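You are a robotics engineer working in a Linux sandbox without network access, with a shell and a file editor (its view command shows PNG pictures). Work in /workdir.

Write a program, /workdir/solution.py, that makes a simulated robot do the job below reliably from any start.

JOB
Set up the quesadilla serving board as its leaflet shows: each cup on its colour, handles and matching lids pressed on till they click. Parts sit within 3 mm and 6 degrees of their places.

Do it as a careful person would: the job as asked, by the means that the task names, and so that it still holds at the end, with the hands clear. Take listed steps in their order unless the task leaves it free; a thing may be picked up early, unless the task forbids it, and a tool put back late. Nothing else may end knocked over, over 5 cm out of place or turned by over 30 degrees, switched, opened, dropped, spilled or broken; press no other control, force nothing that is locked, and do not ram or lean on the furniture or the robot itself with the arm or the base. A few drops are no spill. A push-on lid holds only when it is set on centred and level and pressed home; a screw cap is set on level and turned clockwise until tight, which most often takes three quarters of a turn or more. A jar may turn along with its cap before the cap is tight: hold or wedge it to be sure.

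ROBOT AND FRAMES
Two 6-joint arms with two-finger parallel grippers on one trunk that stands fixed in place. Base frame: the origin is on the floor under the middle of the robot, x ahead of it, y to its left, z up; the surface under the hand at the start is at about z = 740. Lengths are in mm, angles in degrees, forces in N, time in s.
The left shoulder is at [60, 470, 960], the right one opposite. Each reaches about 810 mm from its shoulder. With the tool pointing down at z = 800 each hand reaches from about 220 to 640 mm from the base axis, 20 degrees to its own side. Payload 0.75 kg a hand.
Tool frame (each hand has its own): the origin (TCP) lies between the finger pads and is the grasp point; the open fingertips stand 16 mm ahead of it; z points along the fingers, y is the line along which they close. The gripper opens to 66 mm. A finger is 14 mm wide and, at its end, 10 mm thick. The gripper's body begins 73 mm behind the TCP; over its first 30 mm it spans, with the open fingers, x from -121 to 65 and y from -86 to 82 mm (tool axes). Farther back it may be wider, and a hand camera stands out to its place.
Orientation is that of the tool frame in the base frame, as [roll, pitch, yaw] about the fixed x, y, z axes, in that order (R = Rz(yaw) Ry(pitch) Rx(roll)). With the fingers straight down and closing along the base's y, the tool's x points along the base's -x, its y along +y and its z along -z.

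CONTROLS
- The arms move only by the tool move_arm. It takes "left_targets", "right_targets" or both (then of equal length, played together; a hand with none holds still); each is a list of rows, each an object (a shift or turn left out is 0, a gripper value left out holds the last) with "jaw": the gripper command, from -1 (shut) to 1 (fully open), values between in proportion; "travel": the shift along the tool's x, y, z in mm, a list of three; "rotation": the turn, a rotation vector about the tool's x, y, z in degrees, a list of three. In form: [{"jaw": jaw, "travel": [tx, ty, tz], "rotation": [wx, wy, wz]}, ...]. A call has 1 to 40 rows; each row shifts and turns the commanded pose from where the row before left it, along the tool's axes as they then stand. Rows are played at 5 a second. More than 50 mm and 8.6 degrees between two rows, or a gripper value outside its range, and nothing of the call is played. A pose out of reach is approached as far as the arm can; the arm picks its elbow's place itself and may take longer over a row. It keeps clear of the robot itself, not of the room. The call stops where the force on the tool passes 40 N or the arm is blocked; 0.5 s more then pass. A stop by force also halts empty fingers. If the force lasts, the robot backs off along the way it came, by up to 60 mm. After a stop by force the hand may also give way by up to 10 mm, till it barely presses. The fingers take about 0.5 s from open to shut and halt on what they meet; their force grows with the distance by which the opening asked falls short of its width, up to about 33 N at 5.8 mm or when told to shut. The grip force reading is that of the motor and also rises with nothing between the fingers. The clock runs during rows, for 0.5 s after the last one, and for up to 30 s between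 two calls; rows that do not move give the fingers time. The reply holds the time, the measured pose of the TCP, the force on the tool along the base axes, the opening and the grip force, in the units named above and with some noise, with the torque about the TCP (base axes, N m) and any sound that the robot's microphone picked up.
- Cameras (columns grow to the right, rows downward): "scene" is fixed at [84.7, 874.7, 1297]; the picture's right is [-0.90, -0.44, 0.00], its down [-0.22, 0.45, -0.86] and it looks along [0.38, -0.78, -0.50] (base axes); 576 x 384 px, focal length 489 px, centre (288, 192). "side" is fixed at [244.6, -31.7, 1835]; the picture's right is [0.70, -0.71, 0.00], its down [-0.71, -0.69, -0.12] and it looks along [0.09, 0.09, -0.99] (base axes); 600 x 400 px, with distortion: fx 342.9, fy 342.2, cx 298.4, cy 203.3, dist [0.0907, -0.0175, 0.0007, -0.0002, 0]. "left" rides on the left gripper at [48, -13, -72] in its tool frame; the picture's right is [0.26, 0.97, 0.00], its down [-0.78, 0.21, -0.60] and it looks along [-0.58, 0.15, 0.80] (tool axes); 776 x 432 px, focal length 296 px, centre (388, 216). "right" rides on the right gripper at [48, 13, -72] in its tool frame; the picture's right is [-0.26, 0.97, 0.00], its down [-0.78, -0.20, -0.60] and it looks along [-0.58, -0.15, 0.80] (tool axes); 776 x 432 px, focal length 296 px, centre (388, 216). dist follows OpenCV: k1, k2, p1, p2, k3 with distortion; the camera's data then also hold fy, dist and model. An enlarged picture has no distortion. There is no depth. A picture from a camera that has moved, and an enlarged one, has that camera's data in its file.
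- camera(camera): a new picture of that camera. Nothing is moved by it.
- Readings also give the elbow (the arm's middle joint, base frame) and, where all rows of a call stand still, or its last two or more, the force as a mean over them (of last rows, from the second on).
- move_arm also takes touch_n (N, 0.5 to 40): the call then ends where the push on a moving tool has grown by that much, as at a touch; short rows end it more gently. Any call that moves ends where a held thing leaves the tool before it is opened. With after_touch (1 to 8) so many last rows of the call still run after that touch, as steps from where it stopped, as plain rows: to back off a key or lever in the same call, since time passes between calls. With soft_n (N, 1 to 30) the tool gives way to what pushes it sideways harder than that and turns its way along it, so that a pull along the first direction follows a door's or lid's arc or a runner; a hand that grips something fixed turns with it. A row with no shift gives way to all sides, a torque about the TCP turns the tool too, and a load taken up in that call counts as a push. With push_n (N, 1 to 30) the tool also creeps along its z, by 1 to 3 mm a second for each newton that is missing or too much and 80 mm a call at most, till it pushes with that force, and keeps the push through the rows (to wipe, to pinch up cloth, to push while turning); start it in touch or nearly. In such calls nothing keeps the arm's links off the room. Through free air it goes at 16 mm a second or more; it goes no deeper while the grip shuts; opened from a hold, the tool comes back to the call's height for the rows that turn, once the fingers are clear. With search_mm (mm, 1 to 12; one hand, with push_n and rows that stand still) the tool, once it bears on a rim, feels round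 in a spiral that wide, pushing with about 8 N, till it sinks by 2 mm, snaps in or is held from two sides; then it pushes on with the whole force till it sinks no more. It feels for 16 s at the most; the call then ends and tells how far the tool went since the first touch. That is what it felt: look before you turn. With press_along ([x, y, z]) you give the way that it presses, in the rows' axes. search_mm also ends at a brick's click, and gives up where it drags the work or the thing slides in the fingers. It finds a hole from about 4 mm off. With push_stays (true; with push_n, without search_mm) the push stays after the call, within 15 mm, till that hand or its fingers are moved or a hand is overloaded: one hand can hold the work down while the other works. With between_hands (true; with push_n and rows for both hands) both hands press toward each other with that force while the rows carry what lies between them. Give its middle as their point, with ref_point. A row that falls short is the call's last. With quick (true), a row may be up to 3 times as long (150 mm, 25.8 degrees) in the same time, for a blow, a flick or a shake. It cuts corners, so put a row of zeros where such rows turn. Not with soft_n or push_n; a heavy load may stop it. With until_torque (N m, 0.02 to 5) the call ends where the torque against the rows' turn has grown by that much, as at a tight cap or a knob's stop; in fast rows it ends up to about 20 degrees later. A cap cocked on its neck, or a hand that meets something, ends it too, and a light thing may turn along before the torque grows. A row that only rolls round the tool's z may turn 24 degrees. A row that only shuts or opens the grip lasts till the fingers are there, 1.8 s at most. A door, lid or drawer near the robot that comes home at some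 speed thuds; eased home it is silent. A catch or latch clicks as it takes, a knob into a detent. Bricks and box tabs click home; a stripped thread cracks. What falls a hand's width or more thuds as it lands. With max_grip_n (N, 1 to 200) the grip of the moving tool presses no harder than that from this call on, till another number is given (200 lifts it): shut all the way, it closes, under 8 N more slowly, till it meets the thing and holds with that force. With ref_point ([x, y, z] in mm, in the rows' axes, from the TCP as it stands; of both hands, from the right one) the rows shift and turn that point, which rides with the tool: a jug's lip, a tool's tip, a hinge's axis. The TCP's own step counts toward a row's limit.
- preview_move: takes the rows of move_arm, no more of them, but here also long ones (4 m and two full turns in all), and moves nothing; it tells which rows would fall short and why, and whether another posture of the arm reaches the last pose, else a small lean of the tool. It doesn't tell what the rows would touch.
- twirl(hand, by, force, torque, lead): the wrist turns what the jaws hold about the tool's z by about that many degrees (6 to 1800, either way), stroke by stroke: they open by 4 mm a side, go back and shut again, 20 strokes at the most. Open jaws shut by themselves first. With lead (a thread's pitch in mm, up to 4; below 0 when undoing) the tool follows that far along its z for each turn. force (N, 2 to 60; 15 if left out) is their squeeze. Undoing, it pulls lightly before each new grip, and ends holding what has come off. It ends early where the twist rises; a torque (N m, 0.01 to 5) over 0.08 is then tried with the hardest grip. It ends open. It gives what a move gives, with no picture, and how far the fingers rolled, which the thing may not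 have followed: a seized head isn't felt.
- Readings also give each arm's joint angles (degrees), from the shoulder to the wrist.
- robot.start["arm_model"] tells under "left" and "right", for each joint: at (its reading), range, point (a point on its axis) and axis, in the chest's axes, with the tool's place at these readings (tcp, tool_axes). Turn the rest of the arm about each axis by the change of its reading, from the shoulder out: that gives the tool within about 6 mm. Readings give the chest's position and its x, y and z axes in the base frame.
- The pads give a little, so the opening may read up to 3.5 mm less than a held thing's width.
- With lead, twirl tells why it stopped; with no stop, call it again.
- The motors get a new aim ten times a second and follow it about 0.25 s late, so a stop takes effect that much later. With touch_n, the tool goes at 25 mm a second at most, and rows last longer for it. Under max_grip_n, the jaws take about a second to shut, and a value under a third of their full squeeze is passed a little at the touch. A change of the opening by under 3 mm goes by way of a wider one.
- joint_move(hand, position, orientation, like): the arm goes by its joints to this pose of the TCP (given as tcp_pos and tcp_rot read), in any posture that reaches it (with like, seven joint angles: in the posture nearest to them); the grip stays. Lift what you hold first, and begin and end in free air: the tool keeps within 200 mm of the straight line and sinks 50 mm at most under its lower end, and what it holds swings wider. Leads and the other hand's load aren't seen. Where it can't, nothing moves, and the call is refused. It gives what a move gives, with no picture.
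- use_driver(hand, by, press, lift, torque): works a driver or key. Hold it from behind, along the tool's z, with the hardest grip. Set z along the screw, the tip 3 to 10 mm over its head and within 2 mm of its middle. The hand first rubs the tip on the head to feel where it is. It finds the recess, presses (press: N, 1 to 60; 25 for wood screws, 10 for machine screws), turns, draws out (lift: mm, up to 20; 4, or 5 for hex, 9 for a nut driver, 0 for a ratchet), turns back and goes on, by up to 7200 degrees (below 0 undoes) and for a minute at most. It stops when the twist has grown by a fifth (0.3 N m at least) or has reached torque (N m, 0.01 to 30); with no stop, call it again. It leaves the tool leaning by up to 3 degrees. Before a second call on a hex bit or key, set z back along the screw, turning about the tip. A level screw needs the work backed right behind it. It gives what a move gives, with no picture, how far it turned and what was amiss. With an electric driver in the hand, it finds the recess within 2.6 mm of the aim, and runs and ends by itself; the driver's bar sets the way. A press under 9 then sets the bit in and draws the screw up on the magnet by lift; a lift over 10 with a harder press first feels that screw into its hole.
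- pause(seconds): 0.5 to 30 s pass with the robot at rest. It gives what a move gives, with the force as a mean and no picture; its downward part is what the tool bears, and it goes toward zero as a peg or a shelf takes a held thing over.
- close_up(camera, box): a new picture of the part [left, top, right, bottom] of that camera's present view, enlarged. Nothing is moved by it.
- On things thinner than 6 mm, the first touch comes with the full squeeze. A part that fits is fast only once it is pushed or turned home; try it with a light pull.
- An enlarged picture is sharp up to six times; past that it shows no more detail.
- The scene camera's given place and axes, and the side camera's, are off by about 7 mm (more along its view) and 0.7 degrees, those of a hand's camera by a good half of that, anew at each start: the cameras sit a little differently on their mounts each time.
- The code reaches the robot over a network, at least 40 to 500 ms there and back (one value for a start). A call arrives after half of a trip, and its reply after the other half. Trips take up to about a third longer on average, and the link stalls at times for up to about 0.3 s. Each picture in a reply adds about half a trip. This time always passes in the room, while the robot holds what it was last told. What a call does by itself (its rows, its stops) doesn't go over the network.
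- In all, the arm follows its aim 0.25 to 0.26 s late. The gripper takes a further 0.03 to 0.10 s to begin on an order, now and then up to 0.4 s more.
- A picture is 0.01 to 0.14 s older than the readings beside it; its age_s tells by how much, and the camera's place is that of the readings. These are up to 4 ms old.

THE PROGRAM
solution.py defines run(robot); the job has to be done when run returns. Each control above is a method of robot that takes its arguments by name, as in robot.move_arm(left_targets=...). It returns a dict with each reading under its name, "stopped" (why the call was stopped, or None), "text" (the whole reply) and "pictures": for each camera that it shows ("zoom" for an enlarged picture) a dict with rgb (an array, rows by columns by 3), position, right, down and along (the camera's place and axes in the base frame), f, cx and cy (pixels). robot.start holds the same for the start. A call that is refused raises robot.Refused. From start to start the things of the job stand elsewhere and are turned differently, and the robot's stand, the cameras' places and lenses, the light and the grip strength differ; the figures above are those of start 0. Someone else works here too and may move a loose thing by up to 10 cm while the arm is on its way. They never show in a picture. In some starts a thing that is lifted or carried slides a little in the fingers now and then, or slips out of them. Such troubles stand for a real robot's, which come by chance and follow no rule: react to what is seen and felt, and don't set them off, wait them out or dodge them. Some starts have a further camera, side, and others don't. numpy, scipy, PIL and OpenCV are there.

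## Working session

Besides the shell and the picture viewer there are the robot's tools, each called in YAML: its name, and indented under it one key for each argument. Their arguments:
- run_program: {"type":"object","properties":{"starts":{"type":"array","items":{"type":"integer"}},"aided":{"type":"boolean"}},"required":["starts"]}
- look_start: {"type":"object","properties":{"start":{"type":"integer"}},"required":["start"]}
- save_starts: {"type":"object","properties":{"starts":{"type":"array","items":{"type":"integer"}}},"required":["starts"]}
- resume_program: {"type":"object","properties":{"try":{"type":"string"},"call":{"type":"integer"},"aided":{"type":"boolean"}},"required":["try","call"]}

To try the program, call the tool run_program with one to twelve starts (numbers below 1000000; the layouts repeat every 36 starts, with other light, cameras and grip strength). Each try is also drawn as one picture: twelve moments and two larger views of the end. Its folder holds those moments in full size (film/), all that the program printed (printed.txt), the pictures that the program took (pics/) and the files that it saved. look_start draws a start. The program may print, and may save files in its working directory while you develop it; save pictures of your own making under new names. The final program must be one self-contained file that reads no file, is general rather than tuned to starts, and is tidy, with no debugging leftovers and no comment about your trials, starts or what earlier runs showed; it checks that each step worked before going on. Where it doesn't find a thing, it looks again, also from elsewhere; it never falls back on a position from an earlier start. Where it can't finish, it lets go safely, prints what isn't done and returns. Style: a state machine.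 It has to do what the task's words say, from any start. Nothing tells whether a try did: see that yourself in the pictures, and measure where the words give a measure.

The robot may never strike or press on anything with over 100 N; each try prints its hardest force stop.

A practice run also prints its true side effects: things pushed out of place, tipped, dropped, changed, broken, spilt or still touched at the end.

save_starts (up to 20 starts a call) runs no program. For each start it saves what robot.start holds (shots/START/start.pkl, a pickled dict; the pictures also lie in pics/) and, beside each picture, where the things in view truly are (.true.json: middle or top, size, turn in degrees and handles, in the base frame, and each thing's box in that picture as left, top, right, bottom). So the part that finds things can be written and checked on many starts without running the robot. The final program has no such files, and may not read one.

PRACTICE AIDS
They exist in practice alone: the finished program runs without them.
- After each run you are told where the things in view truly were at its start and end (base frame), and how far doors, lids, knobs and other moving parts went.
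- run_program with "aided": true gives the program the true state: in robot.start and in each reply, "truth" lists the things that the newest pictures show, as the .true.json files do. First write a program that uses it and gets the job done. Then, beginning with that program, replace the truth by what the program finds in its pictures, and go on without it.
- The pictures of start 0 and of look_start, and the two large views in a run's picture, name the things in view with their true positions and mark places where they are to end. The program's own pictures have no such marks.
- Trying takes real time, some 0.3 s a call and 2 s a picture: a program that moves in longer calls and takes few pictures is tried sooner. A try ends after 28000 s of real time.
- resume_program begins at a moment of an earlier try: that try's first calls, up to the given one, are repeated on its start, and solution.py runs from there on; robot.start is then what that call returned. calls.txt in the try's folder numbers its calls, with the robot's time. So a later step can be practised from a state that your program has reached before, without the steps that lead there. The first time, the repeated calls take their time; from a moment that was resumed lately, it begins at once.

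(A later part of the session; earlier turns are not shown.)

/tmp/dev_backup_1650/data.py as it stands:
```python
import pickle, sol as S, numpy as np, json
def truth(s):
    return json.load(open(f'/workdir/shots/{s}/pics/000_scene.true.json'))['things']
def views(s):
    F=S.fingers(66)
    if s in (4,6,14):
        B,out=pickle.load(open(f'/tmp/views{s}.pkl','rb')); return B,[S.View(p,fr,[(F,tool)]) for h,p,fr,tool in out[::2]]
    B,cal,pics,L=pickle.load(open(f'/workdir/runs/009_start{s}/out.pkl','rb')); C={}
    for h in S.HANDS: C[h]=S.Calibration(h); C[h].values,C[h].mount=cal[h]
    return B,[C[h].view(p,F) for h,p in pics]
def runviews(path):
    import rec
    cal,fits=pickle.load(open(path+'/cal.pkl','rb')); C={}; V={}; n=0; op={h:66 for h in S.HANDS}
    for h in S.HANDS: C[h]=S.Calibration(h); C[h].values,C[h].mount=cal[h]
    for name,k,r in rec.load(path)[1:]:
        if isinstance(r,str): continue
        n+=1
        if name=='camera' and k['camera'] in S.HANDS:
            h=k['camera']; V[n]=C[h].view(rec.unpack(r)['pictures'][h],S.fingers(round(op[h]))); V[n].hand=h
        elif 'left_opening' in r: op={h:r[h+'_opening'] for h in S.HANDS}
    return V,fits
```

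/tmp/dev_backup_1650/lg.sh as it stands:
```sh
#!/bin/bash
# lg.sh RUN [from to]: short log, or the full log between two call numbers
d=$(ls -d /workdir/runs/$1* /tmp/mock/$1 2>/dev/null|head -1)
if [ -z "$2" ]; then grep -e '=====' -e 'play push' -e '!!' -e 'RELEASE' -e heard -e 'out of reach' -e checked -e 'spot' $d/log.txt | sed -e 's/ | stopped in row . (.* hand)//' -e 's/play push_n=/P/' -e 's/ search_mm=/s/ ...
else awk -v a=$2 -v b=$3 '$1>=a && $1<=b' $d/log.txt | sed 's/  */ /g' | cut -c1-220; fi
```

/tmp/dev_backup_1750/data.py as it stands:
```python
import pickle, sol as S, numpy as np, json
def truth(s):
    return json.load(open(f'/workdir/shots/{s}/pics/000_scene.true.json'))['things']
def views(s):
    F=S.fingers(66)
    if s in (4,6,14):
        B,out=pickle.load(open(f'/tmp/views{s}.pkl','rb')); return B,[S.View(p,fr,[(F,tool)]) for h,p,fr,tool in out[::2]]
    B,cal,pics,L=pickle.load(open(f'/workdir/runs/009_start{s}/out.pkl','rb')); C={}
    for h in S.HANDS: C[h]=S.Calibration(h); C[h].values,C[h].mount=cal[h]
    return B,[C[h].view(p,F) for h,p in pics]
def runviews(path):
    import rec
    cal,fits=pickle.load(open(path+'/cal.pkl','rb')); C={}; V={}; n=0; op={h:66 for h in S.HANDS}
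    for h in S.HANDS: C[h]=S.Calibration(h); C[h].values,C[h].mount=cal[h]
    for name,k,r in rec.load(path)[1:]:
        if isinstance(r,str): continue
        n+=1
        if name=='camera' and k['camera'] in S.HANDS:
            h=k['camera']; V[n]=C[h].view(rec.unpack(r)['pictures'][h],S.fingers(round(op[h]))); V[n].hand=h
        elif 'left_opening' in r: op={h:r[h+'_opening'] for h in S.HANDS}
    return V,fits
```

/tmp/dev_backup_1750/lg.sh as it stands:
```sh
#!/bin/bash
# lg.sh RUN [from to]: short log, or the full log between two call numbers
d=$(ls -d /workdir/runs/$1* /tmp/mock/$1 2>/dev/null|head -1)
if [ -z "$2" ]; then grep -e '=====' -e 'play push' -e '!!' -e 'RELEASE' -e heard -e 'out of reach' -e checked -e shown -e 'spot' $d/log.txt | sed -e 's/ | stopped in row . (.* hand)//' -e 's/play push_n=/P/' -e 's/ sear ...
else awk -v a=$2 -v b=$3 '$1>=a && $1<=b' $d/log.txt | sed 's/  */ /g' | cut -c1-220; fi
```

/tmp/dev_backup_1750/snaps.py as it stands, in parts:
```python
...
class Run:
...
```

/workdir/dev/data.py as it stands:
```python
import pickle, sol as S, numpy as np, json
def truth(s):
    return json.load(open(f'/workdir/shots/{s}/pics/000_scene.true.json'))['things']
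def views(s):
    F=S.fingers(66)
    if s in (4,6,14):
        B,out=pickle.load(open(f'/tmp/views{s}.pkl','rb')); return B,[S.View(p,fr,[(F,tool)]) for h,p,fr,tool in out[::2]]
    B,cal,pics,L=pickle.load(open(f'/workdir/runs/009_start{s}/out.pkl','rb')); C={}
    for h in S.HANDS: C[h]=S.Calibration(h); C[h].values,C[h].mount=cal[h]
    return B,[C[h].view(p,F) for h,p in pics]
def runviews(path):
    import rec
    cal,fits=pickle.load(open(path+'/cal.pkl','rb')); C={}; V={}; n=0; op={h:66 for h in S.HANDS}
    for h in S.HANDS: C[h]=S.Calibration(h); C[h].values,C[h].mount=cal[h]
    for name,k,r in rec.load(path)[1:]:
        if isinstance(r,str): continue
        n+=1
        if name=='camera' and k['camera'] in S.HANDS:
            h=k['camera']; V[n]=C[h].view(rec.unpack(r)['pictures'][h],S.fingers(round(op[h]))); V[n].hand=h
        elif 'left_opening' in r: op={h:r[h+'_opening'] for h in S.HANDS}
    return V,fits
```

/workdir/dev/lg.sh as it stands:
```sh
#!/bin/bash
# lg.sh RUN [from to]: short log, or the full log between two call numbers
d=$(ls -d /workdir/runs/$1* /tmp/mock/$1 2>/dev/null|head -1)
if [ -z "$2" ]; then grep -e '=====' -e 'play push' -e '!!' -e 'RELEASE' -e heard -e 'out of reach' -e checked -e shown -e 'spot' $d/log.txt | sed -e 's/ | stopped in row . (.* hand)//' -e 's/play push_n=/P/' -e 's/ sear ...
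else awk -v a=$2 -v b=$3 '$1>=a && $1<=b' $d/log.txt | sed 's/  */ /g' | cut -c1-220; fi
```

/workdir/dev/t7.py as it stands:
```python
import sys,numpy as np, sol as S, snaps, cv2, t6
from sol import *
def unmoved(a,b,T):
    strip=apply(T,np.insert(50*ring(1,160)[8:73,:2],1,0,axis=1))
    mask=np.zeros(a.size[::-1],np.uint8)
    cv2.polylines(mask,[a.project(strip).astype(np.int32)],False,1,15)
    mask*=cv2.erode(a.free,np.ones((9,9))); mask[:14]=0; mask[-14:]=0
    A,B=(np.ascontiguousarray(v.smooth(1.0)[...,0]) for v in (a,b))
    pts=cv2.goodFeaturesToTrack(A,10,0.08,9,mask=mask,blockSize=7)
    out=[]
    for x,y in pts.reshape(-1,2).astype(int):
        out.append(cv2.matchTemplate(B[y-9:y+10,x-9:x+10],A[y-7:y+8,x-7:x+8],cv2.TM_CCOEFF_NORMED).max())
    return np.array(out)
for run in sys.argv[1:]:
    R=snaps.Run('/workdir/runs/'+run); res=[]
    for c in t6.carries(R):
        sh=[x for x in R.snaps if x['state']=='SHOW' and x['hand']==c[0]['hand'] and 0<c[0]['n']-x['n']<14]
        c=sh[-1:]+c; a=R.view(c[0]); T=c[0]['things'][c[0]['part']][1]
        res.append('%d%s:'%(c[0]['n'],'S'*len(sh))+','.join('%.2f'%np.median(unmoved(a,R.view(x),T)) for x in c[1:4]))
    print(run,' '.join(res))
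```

```bash
cd /workdir/dev; cat mock.py
```

```text
"dev only: a crude stand-in for the robot, to exercise the program's logic"
import sys,os,time; sys.path.insert(0,'/workdir/dev')
import numpy as np, cv2, data, sol as S
from sol import *
COL={'board':(150,95,60),'rack':(150,155,155),'handle':(45,45,48),'divider':(175,145,95),'spoon':(200,160,110),'quesadilla':(228,185,120),'red':(205,50,45),'green':(70,150,70),'white':(245,245,243)}
CLEAR={'divider':1.4,'spoon':1.4,'cup':3.5,'handle':1.4,'lid':1.6}
class Obj:
    def __init__(s,kind,T): s.kind,s.T,s.fast,s.hand,s.inside=kind,T,False,None,None
def paint(o,p,n,ray):
    k=o.kind; c=np.tile(np.array(COL[k.colour if k.round else k.name],'f4'),(len(p),1)); u,v=p[:,0],p[:,1]; top=n[:,2]>.99
    if k is BOARD:
        for x in SLOTS: c[top&(abs(u-x)<3.6)&(abs(v)<25.6)]*=.35
        q=p+ray*(-9.6/np.minimum(ray[:,2:],-1e-3))
        for col,y in LANES.items():
            c[top&(np.hypot(u-HOLE_U,v-y)<4.8)]*=.35; w=top&(np.hypot(u-WELL_U,v-y)<24); c[w]*=.7
            c[w&(np.hypot(q[:,0]-WELL_U,q[:,1]-y)<14)]=COL[col]
    if k is RACK:
        for x in RACK_SLOTS: c[top&(abs(u-x)<3.6)&(abs(v)<25.6)]*=.45
        for x in RACK_HOLES: c[top&(np.hypot(u-x,v+80)<4.8)]*=.45
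    if k.name=='cup': c[top&(np.hypot(u,v)<22.8)]*=.72
    if k is QUESADILLA: c[(abs(v)<4.8)&(n[:,2]>-.5)]=(240,165,45)
    return c
class Mock:
    class Refused(Exception): pass
    def __init__(s,start,seed=0,slips=(),moves=(),lying=.5,slides=()):
        s.rng=rng=np.random.default_rng(seed*100+start); T=data.truth(start); b=[t for t in T if 'board' in t['name']][0]
        s.board=Obj(BOARD,flat(*b['centre'][:2],764,b['yaw']))
        d=np.array([t['centre'][:2]+[t['yaw']] for t in T if t['name']=='divider']).mean(0); s.rack=Obj(RACK,flat(d[0],d[1],740,d[2]))
        s.objs=[s.board,s.rack]+[Obj(k,s.rack.T@l) for k,l in RACK_SEATS]
        for t in T:
            if t['name']=='toasted quesadilla': s.objs.append(Obj(QUESADILLA,flat(*t['centre'][:2],t['foot_top_z'][0],t['yaw']+90)))
            for n,c in (('salsa','red'),('sour','white'),('guac','green')):
                if t['name'].startswith(n): s.objs.append(Obj(CUPS[c],flat(*t['centre'][:2],740)))
        for k in [HANDLE,HANDLE,*LIDS.values()]:
            while True:
                P=flat(rng.uniform(290,640),b['centre'][1]-rng.uniform(0,430),740-5*0,rng.uniform(0,360))
                if s.roomy(k,P,38): s.objs.append(Obj(k,P)); break
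        s.cal={h:Calibration(h) for h in HANDS}; s.q={};s.cmd={};s.op={};s.wander={};s.load={h:None for h in HANDS};s.sag={}
        for h in HANDS:
            s.cal[h].values=np.r_[rng.normal(size=6)*Calibration.SPREAD[:6]*.7,np.zeros(6)]; s.cal[h].mount=nudge(nominal_mount(h),np.r_[rng.normal(size=3)*2,rng.normal(size=3)*.2])
            s.cmd[h]=flat(400,250*SIDE[h],1010)@pose(DOWN); s.q[h]=inverse(h,s.cmd[h]); s.op[h]=66.; s.wander[h]=np.zeros(6); s.sag[h]=rng.uniform(-.5,0)
        s.heard=[]; s.n=0; s.lifts=0; s.slips=dict(slips); s.slides=dict(slides); s.moves=dict(moves); s.lying=lying; s.notes=[]; s.t=0; s.slip_at=None; s.start=s.reply()
        y,x=np.mgrid[:432,:776]; s.rays=np.dstack([(x-387.5)/296,(y-215.5)/296,np.ones(x.shape)]).astype('f4')
    def note(s,*a):
        t=' '.join(map(str,a))
        if not s.notes or s.notes[-1][1]!=t: s.notes.append((s.n,t)); print('   mock',s.n,t,flush=True)
    def roomy(s,k,P,gap,*out):
        pts=apply(P,k.shape.skin[::3])[:,:2]
        for o in s.objs:
            if o in out or o.hand: continue
            if o.kind in (BOARD,RACK):
                if o.kind.shape.solids[0].depth(apply(inv(o.T),np.c_[pts,0*pts[:,0]+750])).min()<gap: return False
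            elif apart(o.T,P)<330 and np.linalg.norm(apply(o.T,o.kind.shape.skin[::5])[None,:,:2]-pts[:,None],axis=2).min()<gap: return False
        return True
    def true(s,h): return s.cal[h].true(forward(h,s.q[h]))
    def reply(s,stopped=None):
        r={'stopped':stopped,'text':'\n'.join(['heard: '+', '.join(s.heard)] if s.heard else []),'time_s':s.n}; s.heard=[]
        for h in HANDS:
            T=forward(h,s.q[h]); r|={h+'_tcp_pos':T[:3,3].round(1),h+'_tcp_rot':Rotation.from_matrix(T[:3,:3]).as_euler('xyz',degrees=True).round(1),h+'_opening':round(s.op[h],1),h+'_joint angles':[0]*7,h+'_contact_force':[0,0,0],h+'_grip_force':0}
        return r
    def seats(s,k):
        out=[s.board.T@l for st in LEAFLET_STEPS for kk,l in st if kk.name==k.name and k.name in CLEAR and k.name!='lid']+[s.rack.T@l for kk,l in RACK_SEATS if kk is k]
        return out+[o.T@shift(z=28.5) for o in s.objs if k.name=='lid' and o.kind.name=='cup' and lean_of(o.T)<8]
    def contact(s,o,T):
        "the shift that keeps a part out of what is under it"
        k=o.kind
        for P in s.seats(k) if lean_of(T)<12 else ():
            d=(P-T)[:3,3]; r=norm(d[:2])
            if r<12 and d[2]>-k.depth:
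                if r<CLEAR[k.name] or o.inside:
                    o.inside=True; push=np.r_[d[:2]*max(0,1-(2 if k.name=='cup' else .5)/max(r,1e-6)),max(0,d[2]+(k.clicks and not o.fast))]
                    if k.clicks and not o.fast and d[2]>2: o.fast=True; s.heard.append('snap')
                    if o.fast: push[2]=d[2]
                    return push
                return np.array([0,0,d[2]+k.depth])
        if o.fast: return min(((P-T)[:3,3] for P in s.seats(k)),key=norm)
        o.inside=False; pts=apply(T,k.shape.corners); floor=np.full(len(pts),740.)
        for b,z in ((s.board,764),(s.rack,758)): floor[b.kind.shape.solids[0].depth(apply(inv(b.T),np.c_[pts[:,:2],0*floor+750]))<0]=z
        return np.array([0,0,max(0,(floor-pts[:,2]).max())])
    def step(s,h):
        c=inverse(h,s.cmd[h]); s.wander[h]=.8*s.wander[h]+.6*s.rng.normal(size=6)*[.06,.15,.2,.1,.12,.1]
        lever=norm(wrist(h,s.cmd[h])[:2])/500
        lo=np.array([-.15,s.sag[h]-2.2*lever,-.75,-.15,-.25,-.2])+s.wander[h]; hi=np.array([.15,s.sag[h],0,.2,.25,.2])+s.wander[h]
        s.q[h]=c-np.clip(c-s.q[h],lo,hi); s.comply(h)
    def comply(s,h):
        o=s.load[h]; T=s.true(h)
        if o:
            d=s.contact(o,T@o.rel[h])
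            if d.any(): s.q[h]=inverse(h,s.cal[h].reading(shift(*d)@T)); T=s.true(h)
            if sum(x is o for x in s.load.values())==1: o.T=T@o.rel[h]
            if s.lifts in s.slides and o.T[2,3]>835:
                x,z,a=s.slides.pop(s.lifts); o.rel[h]=PADS@shift(x,0,z)@turn(1,a)@inv(PADS)@o.rel[h]; s.note('SLIDE',o.kind.title,x,z,a)
            if s.slip_at is not None and o.T[2,3]>s.slip_at: s.slip_at=None; s.note('SLIP',o.kind.title); s.drop(h,True)
        s.watch(h,T)
    def watch(s,h,T):
        hand=Shape(fingers(round(s.op[h])).solids+HAND_BODY); held=s.load[h]
        if apply(T,hand.corners)[:,2].min()<739: s.note('HIT table by',h)
        for o in s.objs:
            if o is held or norm((o.T-T)[:3,3])>300: continue
            p=apply(inv(T)@o.T,o.kind.shape.skin); d=min(x.depth(p).min() for x in hand.solids)
            if o.kind in (BOARD,RACK): d=min(d,o.kind.shape.solids[0].depth(apply(inv(o.T)@T,hand.corners)).min())
            if d<-1.5: s.note('HIT',o.kind.title,'by',h,'hand')
            if held and o.kind not in (BOARD,RACK) and (held.kind.name,o.kind.name)!=('lid','cup') and apart(o.T,held.T)<120:
                p=apply(inv(o.T)@held.T,held.kind.shape.skin)
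                if min(x.depth(p).min() for x in o.kind.shape.solids)<-1.5: s.note('HIT',o.kind.title,'by held',held.kind.title)
    def drop(s,h,slip=False):
        o=s.load[h]; s.load[h]=None; s.op[h]=.1 if slip else s.op[h]
        if o in s.load.values(): return
        o.hand=None; k=o.kind
        if o.fast: return
        if slip:
            down=s.rng.random()<s.lying and not k.round
            for i in range(200):
                P=flat(*(o.T[:2,3]+s.rng.normal(size=2)*(15+i)),800,yaw_of(o.T)+s.rng.normal()*20)@turn(0,s.rng.choice([90,-90]) if down or k in (SPOON,DIVIDER) else 0)
                if s.roomy(k,P,4,o): break
            o.T=P
        elif lean_of(o.T)<12: o.T=flat(*o.T[:3,3],yaw_of(o.T))
        z=o.T[2,3]
        for _ in range(300):
            o.T=shift(z=-1)@o.T; d=s.contact(o,o.T); o.T=shift(*d)@o.T
            if d[2]>0: break
        if slip: s.note('lands',o.T[:3,3].round(),'lean',round(lean_of(o.T)))
        elif z-o.T[2,3]>8: s.note('FELL',k.title,round(z-o.T[2,3]))
    def jaws(s,h,w):
        T=s.true(h)
        if s.load[h]:
            if w>s.op[h]+1: s.drop(h); s.op[h]=w
            return
        for o in s.objs[2:] if w<s.op[h] else ():
            if norm((o.T-T)[:3,3])>120: continue
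            g=np.mgrid[-2:8.5:2.5,-s.op[h]/2:s.op[h]/2:.25,4:16.5:2].reshape(3,-1).T; p=apply(inv(o.T)@T,g); y=g[np.min([x.depth(p) for x in o.kind.shape.solids],0)<0,1]
            if len(y) and np.ptp(y)>w:
                rel=inv(T)@o.T; rel=shift(y=-(y.min()+y.max())/2)@rel; width=np.ptp(y)
                if abs(rel[1,1])>.6 and o.kind in (HANDLE,DIVIDER,QUESADILLA):
                    a=np.cross(rel[:3,1],[0,np.sign(rel[1,1]),0]); rel=PADS@pose(rot(unit(a)*np.arcsin(min(1,norm(a)))/RAD))@inv(PADS)@rel; rel[1,3]=0; width=o.kind.width
                o.rel=getattr(o,'rel',{})|{h:rel}; o.hand=h; s.load[h]=o; s.op[h]=max(width-1.2,2); s.lifts+=1; o.inside=o.inside or any(norm((P-o.T)[:3,3])<3 for P in s.seats(o.kind))
                if s.lifts in s.slips: s.slip_at=o.T[2,3]+s.slips[s.lifts]
                return
        s.op[h]=max(w,.1)
    def move_arm(s,left_targets=None,right_targets=None,push_n=None,press_along=None,search_mm=None,max_grip_n=None,**k):
        s.n+=1; h='left' if left_targets else 'right'; rows=left_targets or right_targets; assert 1<=len(rows)<=40; short=False
        for r in rows: assert norm(r.get('travel',0))<=50 and norm(r.get('rotation',0))<=8.6,r
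        for r in rows:
            s.cmd[h]=nudge(s.cmd[h],np.r_[r.get('travel',[0,0,0]),r.get('rotation',[0,0,0])]); q=inverse(h,s.cmd[h])
            short|=norm(wrist(h,s.cmd[h]))>605.8 or q[1]>-8.7 or q[4]>126 or max(abs(q[3]),abs(q[5]))>175
            s.step(h)
            if 'jaw' in r: s.jaws(h,(r['jaw']+1)*33)
        stopped=None
        if push_n:
            o=s.load[h]; searched=False
            for _ in range(80):
                z=s.true(h)[2,3]; s.q[h]=inverse(h,shift(z=-(4 if push_n>10 and o and o.inside else 1))@forward(h,s.q[h])); s.comply(h)
                if s.true(h)[2,3]>z-.05:
                    near=[P for P in s.seats(o.kind) if apart(P,o.T)<4] if search_mm and not o.inside and not searched else []; searched=True
                    if not near or s.rng.random()<.2: break
                    s.q[h]=inverse(h,shift(*(near[0]-o.T)[:2,3])@forward(h,s.q[h]))
            stopped='sank' if search_mm and o and o.inside else None
            for g in HANDS: s.cmd[g]=forward(g,s.q[g]+(Arm.EASY if stopped and g==h else 0))
        if 'touch_n' in k:
            stopped='touch'
            for g in HANDS: s.cmd[g]=forward(g,s.q[g]+(Arm.EASY if g==h else 0))
        if s.lifts in s.moves and not s.load[h] and len(rows)>9: s.shove(s.moves.pop(s.lifts))
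        r=s.reply(stopped); r['text']+='\nout of reach'*bool(short); return r
    def shove(s,name):
        os_=[o for o in s.objs if o.kind.name==name and (o is s.board or o.T[2,3]<745)]
        if not os_: return
        o=os_[s.rng.integers(len(os_))]; riders=[x for x in s.objs[2:] if o.kind in (BOARD,RACK) and o.kind.shape.solids[0].depth(apply(inv(o.T),[[*x.T[:2,3],750]]))[0]<0]
        for i in range(300):
            a=s.rng.uniform(0,6.3); r=s.rng.uniform(40,100)*(1-i/320); P=shift(r*np.cos(a),r*np.sin(a))@o.T@turn(2,s.rng.normal()*8)
            if s.roomy(o.kind,P,12,o,*riders) and 270<P[0,3]<680:
                for x in riders: x.T=P@inv(o.T)@x.T
                o.T=P; s.note('MOVED',o.kind.title,round(r)); return
    def joint_move(s,hand,position,orientation,like=None):
        s.n+=1; s.cmd[hand]=pose(Rotation.from_euler('xyz',orientation,degrees=True).as_matrix(),position); s.step(hand); return s.reply()
    def pause(s,seconds): s.n+=1; return s.reply()
    def camera(s,camera):
        s.n+=1; h=camera; F=s.true(h)@s.cal[h].mount; eye=F[:3,3]; D=s.rays@F[:3,:3].T.astype('f4')
        with np.errstate(divide='ignore'): depth=np.where(D[...,2]<-1e-3,(740-eye[2])/D[...,2],1e5).astype('f4')
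        X=eye+D*depth[...,None]; table=(X[...,0]>215)&(X[...,0]<900)&(abs(X[...,1])<750)
        im=np.where(table[...,None],np.float32([235,190,138]),np.float32([120,130,160])); depth[~table]=1e5; L=unit(np.array([.3,.4,1]))
        items=[(o,o.kind.shape.solids,o.T) for o in s.objs]+[(None,fingers(round(s.op[g])).solids+(HAND_BODY if g!=h else []),s.true(g)) for g in HANDS]
        for o,solids,T in items:
            e=apply(inv(T),eye)
            for x in solids:
                C=apply(inv(F)@T,x.corners)
                if C[:,2].max()<5: continue
                uv=C[:,:2]/np.maximum(C[:,2:],1)*296+(388,216); a=np.clip(uv.min(0)-2,0,(776,432)).astype(int); b=np.clip(uv.max(0)+2,0,(776,432)).astype(int)
                if (b<=a).any(): continue
                w=np.s_[a[1]:b[1],a[0]:b[0]]; ray=D[w].reshape(-1,3)@T[:3,:3].astype('f4'); N=x.planes[:,:3].astype('f4'); st=(N@e+x.planes[:,3]).astype('f4')
                sl=ray@N.T; sl[sl==0]=1e-9; t=-st/sl; en=np.where(sl<0,t,0); i=en.argmax(1); en=en.max(1); hit=(en<np.where(sl>0,t,1e5).min(1))&(en<depth[w].ravel())&(en>0)
                if hit.any():
                    n=N[i[hit]]; c=paint(o,e+ray[hit]*en[hit,None],n,ray[hit]) if o else np.float32([40,38,38])
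                    m=hit.reshape(depth[w].shape); im[w][m]=c*(.72+.28*(n@T[:3,:3].T@L))[:,None]; depth[w][m]=en[hit]
        im=np.clip(cv2.GaussianBlur(im,(0,0),.8)+s.rng.normal(size=im.shape)*2,0,255).astype('u1'); R=forward(h,s.q[h])@nominal_mount(h)
        r=s.reply(); r['pictures']={h:dict(rgb=im,position=R[:3,3],right=R[:3,0],down=R[:3,1],along=R[:3,2],f=296,cx=388,cy=216)}; return r
    def verdict(s):
        bad=[]
        for st in LEAFLET_STEPS:
            for k,l in st:
                P=s.board.T@l; o=min((o for o in s.objs if o.kind is k),key=lambda o:norm((o.T-P)[:3,3]))
                if norm((o.T-P)[:3,3])>3 or lean_of(o.T)>6 or k.clicks and not o.fast: bad.append('%s %.1f'%(k.title,norm((o.T-P)[:3,3])))
        return bad or 'DONE'
if __name__=='__main__':
    import devlog
    start=int(sys.argv[1]); kw=eval('dict(%s)'%' '.join(sys.argv[2:])); d='/tmp/mock/%d_%d'%(start,kw.get('seed',0)); os.makedirs(d,exist_ok=True); os.chdir(d); pics=kw.pop('pics',False)
    t=time.time(); R=Mock(start,**kw); devlog.hook(vars(S),R,pics); S.Job(R).run(); print('start',start,kw,R.verdict(),R.n,'calls %.0fs'%(time.time()-t))
```

```bash
cd /workdir/dev; bash lg.sh 019_start15 | awk '$1>=394 && $1<470' | cut -c1-150; python - <<'E'
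import snaps
R=snaps.Run('/workdir/runs/019_start15')
for x in R.snaps:
    if 380<x['n']<420 and x['truth']:
        T=x['truth']; T=T['things'] if isinstance(T,dict) else T
        print(x['n'],[(t['name'],t['centre'],t['yaw'],t.get('tilt')) for t in T if 'sour' in t['name']])
E
python - <<'E'
import data
for t in data.truth(0): print({k:v for k,v in t.items() if k!='box'})
E
```

```text
394 !! SHOW: the right arm did not get there: stopped in row 13 (right hand): the held thing left the tool; the commanded pose is now the measured one
402 spot white cup 0.64(430,-290,0) 0.57(430,-291,0) 0.56(430,-290,0) 0.55(430,-290,0) 0.26(296,-263,0)
402 ===== green cup from [ 377.6 -346.8 739.4] to [54.0 63.0] right cost 0.9 lean 16 open 66
420 shown green cup [ 0.1 -1.2 1.1 -1.3 0.0 -0.0]
431 P3 [469.6 -22.9 794.1] op 51.4 F [-0.7 -1.6 8.5] 
431 -- RELEASE height -0.6 off [1.2 1.4]
436 checked green cup [-0.3 -0.1 0.1 -0.2 0.5 30.0] ok TRUE [-0.9 0.1 0.2] yaw -73 tilt 0
436 ===== white cup from [ 430.5 -290.8 739.8] to [54.0 0.0] right cost 0.2 lean 8 open 66
456 shown white cup [ 0.0 -0.4 1.4 0.5 -0.0 -0.0]
466 P3 [407.7 -22.2 792.1] op 51.3 F [-1.2 -3.7 7.4] 
466 -- RELEASE height 0.0 off [0.7 1.3]
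381 [('sour cream cup', [475.0, -190.0, 757.0], -129.0, 0)]
385 [('sour cream cup', [475.0, -190.0, 757.0], -129.0, 0)]
387 [('sour cream cup', [475.0, -190.0, 757.0], -129.0, 0)]
400 [('sour cream cup', [432.0, -289.0, 757.0], -148.0, 0)]
402 [('sour cream cup', [432.0, -289.0, 757.0], -148.0, 0)]
404 [('sour cream cup', [432.0, -289.0, 757.0], -148.0, 0)]
406 [('sour cream cup', [432.0, -289.0, 757.0], -148.0, 0)]
415 [('sour cream cup', [432.0, -289.0, 757.0], -148.0, 0)]
419 [('sour cream cup', [432.0, -289.0, 757.0], -148.0, 0)]
{'name': 'serving board', 'centre': [411.0, 115.0, 757.0], 'size': [320.0, 200.0, 34.0], 'yaw': -90.0, 'tilt': 0, 'foot_top_z': [740.0, 774.0]}
{'name': 'divider', 'centre': [377.0, 463.0, 769.0], 'size': [6.0, 84.0, 46.0], 'yaw': -87.0, 'tilt': 0, 'foot_top_z': [746.0, 792.0]}
{'name': 'divider', 'centre': [379.0, 434.0, 769.0], 'size': [6.0, 84.0, 46.0], 'yaw': -87.0, 'tilt': 0, 'foot_top_z': [746.0, 792.0]}
{'name': 'divider', 'centre': [380.0, 404.0, 769.0], 'size': [6.0, 84.0, 46.0], 'yaw': -87.0, 'tilt': 0, 'foot_top_z': [746.0, 792.0]}
{'name': 'divider', 'centre': [382.0, 374.0, 769.0], 'size': [6.0, 84.0, 46.0], 'yaw': -87.0, 'tilt': 0, 'foot_top_z': [746.0, 792.0]}
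{'name': 'divider', 'centre': [384.0, 344.0, 769.0], 'size': [6.0, 84.0, 46.0], 'yaw': -87.0, 'tilt': 0, 'foot_top_z': [746.0, 792.0]}
{'name': 'dip spoon', 'centre': [298.0, 449.0, 786.0], 'size': [23.0, 8.0, 84.0], 'yaw': -87.0, 'tilt': 0, 'foot_top_z': [744.0, 828.0]}
{'name': 'dip spoon', 'centre': [301.0, 399.0, 786.0], 'size': [23.0, 8.0, 84.0], 'yaw': -87.0, 'tilt': 0, 'foot_top_z': [744.0, 828.0]}
{'name': 'dip spoon', 'centre': [303.0, 349.0, 786.0], 'size': [23.0, 8.0, 84.0], 'yaw': -87.0, 'tilt': 0, 'foot_top_z': [744.0, 828.0]}
{'name': 'toasted quesadilla', 'centre': [582.0, 441.0, 770.0], 'size': [15.0, 103.0, 52.0], 'yaw': -100.0, 'tilt': 0, 'foot_top_z': [744.0, 795.0]}
{'name': 'toasted quesadilla', 'centre': [576.0, 408.0, 770.0], 'size': [15.0, 103.0, 52.0], 'yaw': -100.0, 'tilt': 0, 'foot_top_z': [744.0, 795.0]}
{'name': 'toasted quesadilla', 'centre': [569.0, 374.0, 770.0], 'size': [15.0, 103.0, 52.0], 'yaw': -100.0, 'tilt': 0, 'foot_top_z': [744.0, 795.0]}
{'name': 'toasted quesadilla', 'centre': [632.0, 104.0, 766.0], 'size': [15.0, 103.0, 52.0], 'yaw': 169.0, 'tilt': 0, 'foot_top_z': [740.0, 791.0]}
{'name': 'salsa cup', 'centre': [529.0, -165.0, 757.0], 'size': [52.0, 52.0, 34.0], 'yaw': -138.0, 'tilt': 0, 'foot_top_z': [740.0, 774.0]}
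{'name': 'sour cream cup', 'centre': [424.0, -180.0, 757.0], 'size': [52.0, 52.0, 34.0], 'yaw': 140.0, 'tilt': 0, 'foot_top_z': [740.0, 774.0]}
{'name': 'guacamole cup', 'centre': [301.0, -278.0, 757.0], 'size': [52.0, 52.0, 34.0], 'yaw': 14.0, 'tilt': 0, 'foot_top_z': [740.0, 774.0]}
```

```bash
cd /workdir/dev; cat t6.py | head -30; OMP_NUM_THREADS=1 python t7.py 020_start0 020_start11 020_start16 020_start17 020_start7 020_start8 019_start3 019_start15 2>&1 | cut -c1-420; grep -n 'rgb' dbg.py; cat t9.py
```

```text
import sys,numpy as np, sol as S, snaps, rec
from scipy.spatial.transform import Rotation
np.set_printoptions(suppress=True,precision=1,linewidth=200,floatmode='fixed',sign=' ')
def things(t): return t['things'] if isinstance(t,dict) else t
def carries(R,what='quesadilla'):
    "groups of in-hand snaps, each with the true centre in my frame"
    cur=[]; out=[]
    for i,x in enumerate(R.snaps[:-1]):
        if x['part']<0: continue
        name,T,c=x['things'][x['part']]
        if what in name and c=='hand' and x['state'] in('ALIGN','INSERT'):
            y=R.snaps[i+1]; tr=things(x['truth']); b=[t for t in tr if 'board' in t['name']]; B=y['things'][0][1]
            if not b or B is None: continue
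            b=b[0]; Bt=S.flat(*b['centre'][:2],764,b['yaw']); F=S.shift(*(B-Bt)[:3,3])
            q=[t for t in tr if what in t['name']]
            if not q: continue
            t=min(q,key=lambda t:S.norm(S.apply(F,t['centre'])-S.apply(T,(0,0,25.4))))
            x['true']=S.apply(F,t['centre']); x['t']=t; cur.append(x)
        elif cur and c!='hand': out.append(cur); cur=[]
    return out
if __name__=='__main__':
  for run in sys.argv[1:]:
    R=snaps.Run('/workdir/runs/'+run); print('##',run)
    for c in carries(R):
        L0=S.inv(c[0]['tool'])@c[0]['things'][c[0]['part']][1]; sg=np.sign(L0[0,0]); x=c[-1]
        print(c[0]['n'],'lean %2.0f op %.1f'%(180-S.lean_of(c[0]['tool']),c[0]['op']),' '.join('%s t%d'%(((S.apply(S.inv(x['tool']@L0),x['true'])-(0,0,25.4))*(sg,sg,1))[[0,2]],x['t']['tilt']) for x in c[:4]),
          'fit',((S.apply(S.inv(x['tool']@L0)@x['things'][x['part']][1],(0,0,25.4))-(0,0,25.4))*(sg,sg,1))[[0,2]])
020_start0 579:1.00,0.99 608:0.99,0.98 636:0.99,0.97 663:0.98,0.97 694:0.99,0.99 726:1.00,1.00 757:1.00,1.00 790:1.00,1.00 821:1.00,0.99 879:1.00,0.99 913:1.00,1.00 948:1.00,1.00
020_start11 581:0.99,0.97 608:0.99,0.89 634:1.00,1.00 662:1.00,0.99 689:0.95,0.93 738:0.99,0.46,0.29 876:0.99,0.97 903:0.93,0.82 930:0.91,0.77
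020_start16 569:1.00,0.99 595:1.00,1.00 626:1.00,1.00 660:1.00,0.98 689:1.00,0.99 717:1.00,1.00
020_start17 553:1.00,1.00 581:0.99,0.94 607:1.00,1.00 640:1.00,1.00 671:1.00,1.00 698:1.00,0.99 726:1.00,1.00 752:0.99,0.98 779:1.00,1.00
020_start7 512:1.00,0.99 543:0.99,0.92 569:0.99,1.00 598:1.00,0.96 624:1.00,1.00 664:1.00,1.00
020_start8 629:1.00,1.00 658:1.00,0.99 686:1.00,0.99 713:1.00,0.99 746:1.00,1.00 863:1.00,0.02 891:1.00,0.99 917:1.00,1.00 944:1.00,0.99
019_start3 
019_start15 996S:1.00,1.00 1033S:1.00,0.98 1070S:0.90,0.91 1107S:0.73,0.66 1143S:1.00,0.99 1277S:1.00,1.00
3:    im=(np.clip(view.rgb[...,::-1]*.8,0,1)**gamma*255).astype('u1'); im=cv2.resize(im,None,fx=k,fy=k).copy()
import sys,numpy as np, sol as S, snaps, pickle
from sol import *
D=pickle.load(open('/tmp/q8.pkl','rb'))
def shape(a=51.9,b=50.8,c=51.1,d=49.1,seam=4.6,outer=7.35,ws=1,n=32):
    arc, inner = (ring(1, n)[:n//2+1, :2] * size for size in ((a, b), (c, d)))
    seams = [np.r_[np.insert(p + t * (q - p), 1, side * seam), np.insert(unit(q - p), 1, 0), 0, -side, 0, YELLOWER, ws]
             for side in (1, -1) for p, q in zip(arc, arc[1:]) for t in (1 / 6, 3 / 6, 5 / 6)]
    layers = [Solid(slab(inner, 2*seam-.1), 0.7)] + [Solid(slab(arc, outer-seam+.05) + (0, y, 0)) for y in (-(outer+seam)/2, (outer+seam)/2)]
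    return Shape(layers, [np.array(seams)], [YELLOWER, (0, 0, 0), (0, 0, 0)], crease=0)
variants={k:shape(**eval('dict(%s)'%k)) for k in sys.argv[1:]}
rows={k:[] for k in variants}; R=None; name=None
for d in D:
    if d['run']!=name: name=d['run']; R=snaps.Run('/workdir/runs/'+name)
    x=R.by[d['n']]; W,allt=R.world(x); W.board.put(d['B']); v=R.view(x)
    for k,c in d['qs']:
        p=allt[k]; eye=apply(inv(d['B']),v.eye)-c
        if abs(eye[0])>110: continue
        for key,sh in variants.items():
            T=d['B']@flat(c[0],c[1],0,90); f=track([v],sh,T,PLAY['quesadilla'],W.blockers(p,T)); e=offset(T,f.T)
            rows[key].append((np.degrees(np.arctan2(eye[1],eye[2])),e[0],e[1],f.support,f.share,norm(eye),e[5]))
for key,r in rows.items():
    r=np.array(r); print(key)
    for lo,hi in ((-60,-25),(-25,-12),(-12,-4),(-4,4),(4,60)):
        m=(r[:,0]>=lo)&(r[:,0]<hi)&(r[:,4]>.5)
        if m.any(): print('  eye %d..%d n=%d  x %.2f+-%.2f  y %.2f+-%.2f sup %.2f dist %.0f'%(lo,hi,m.sum(),r[m,1].mean(),r[m,1].std(),r[m,2].mean(),r[m,2].std(),r[m,3].mean(),r[m,5].mean()))
```

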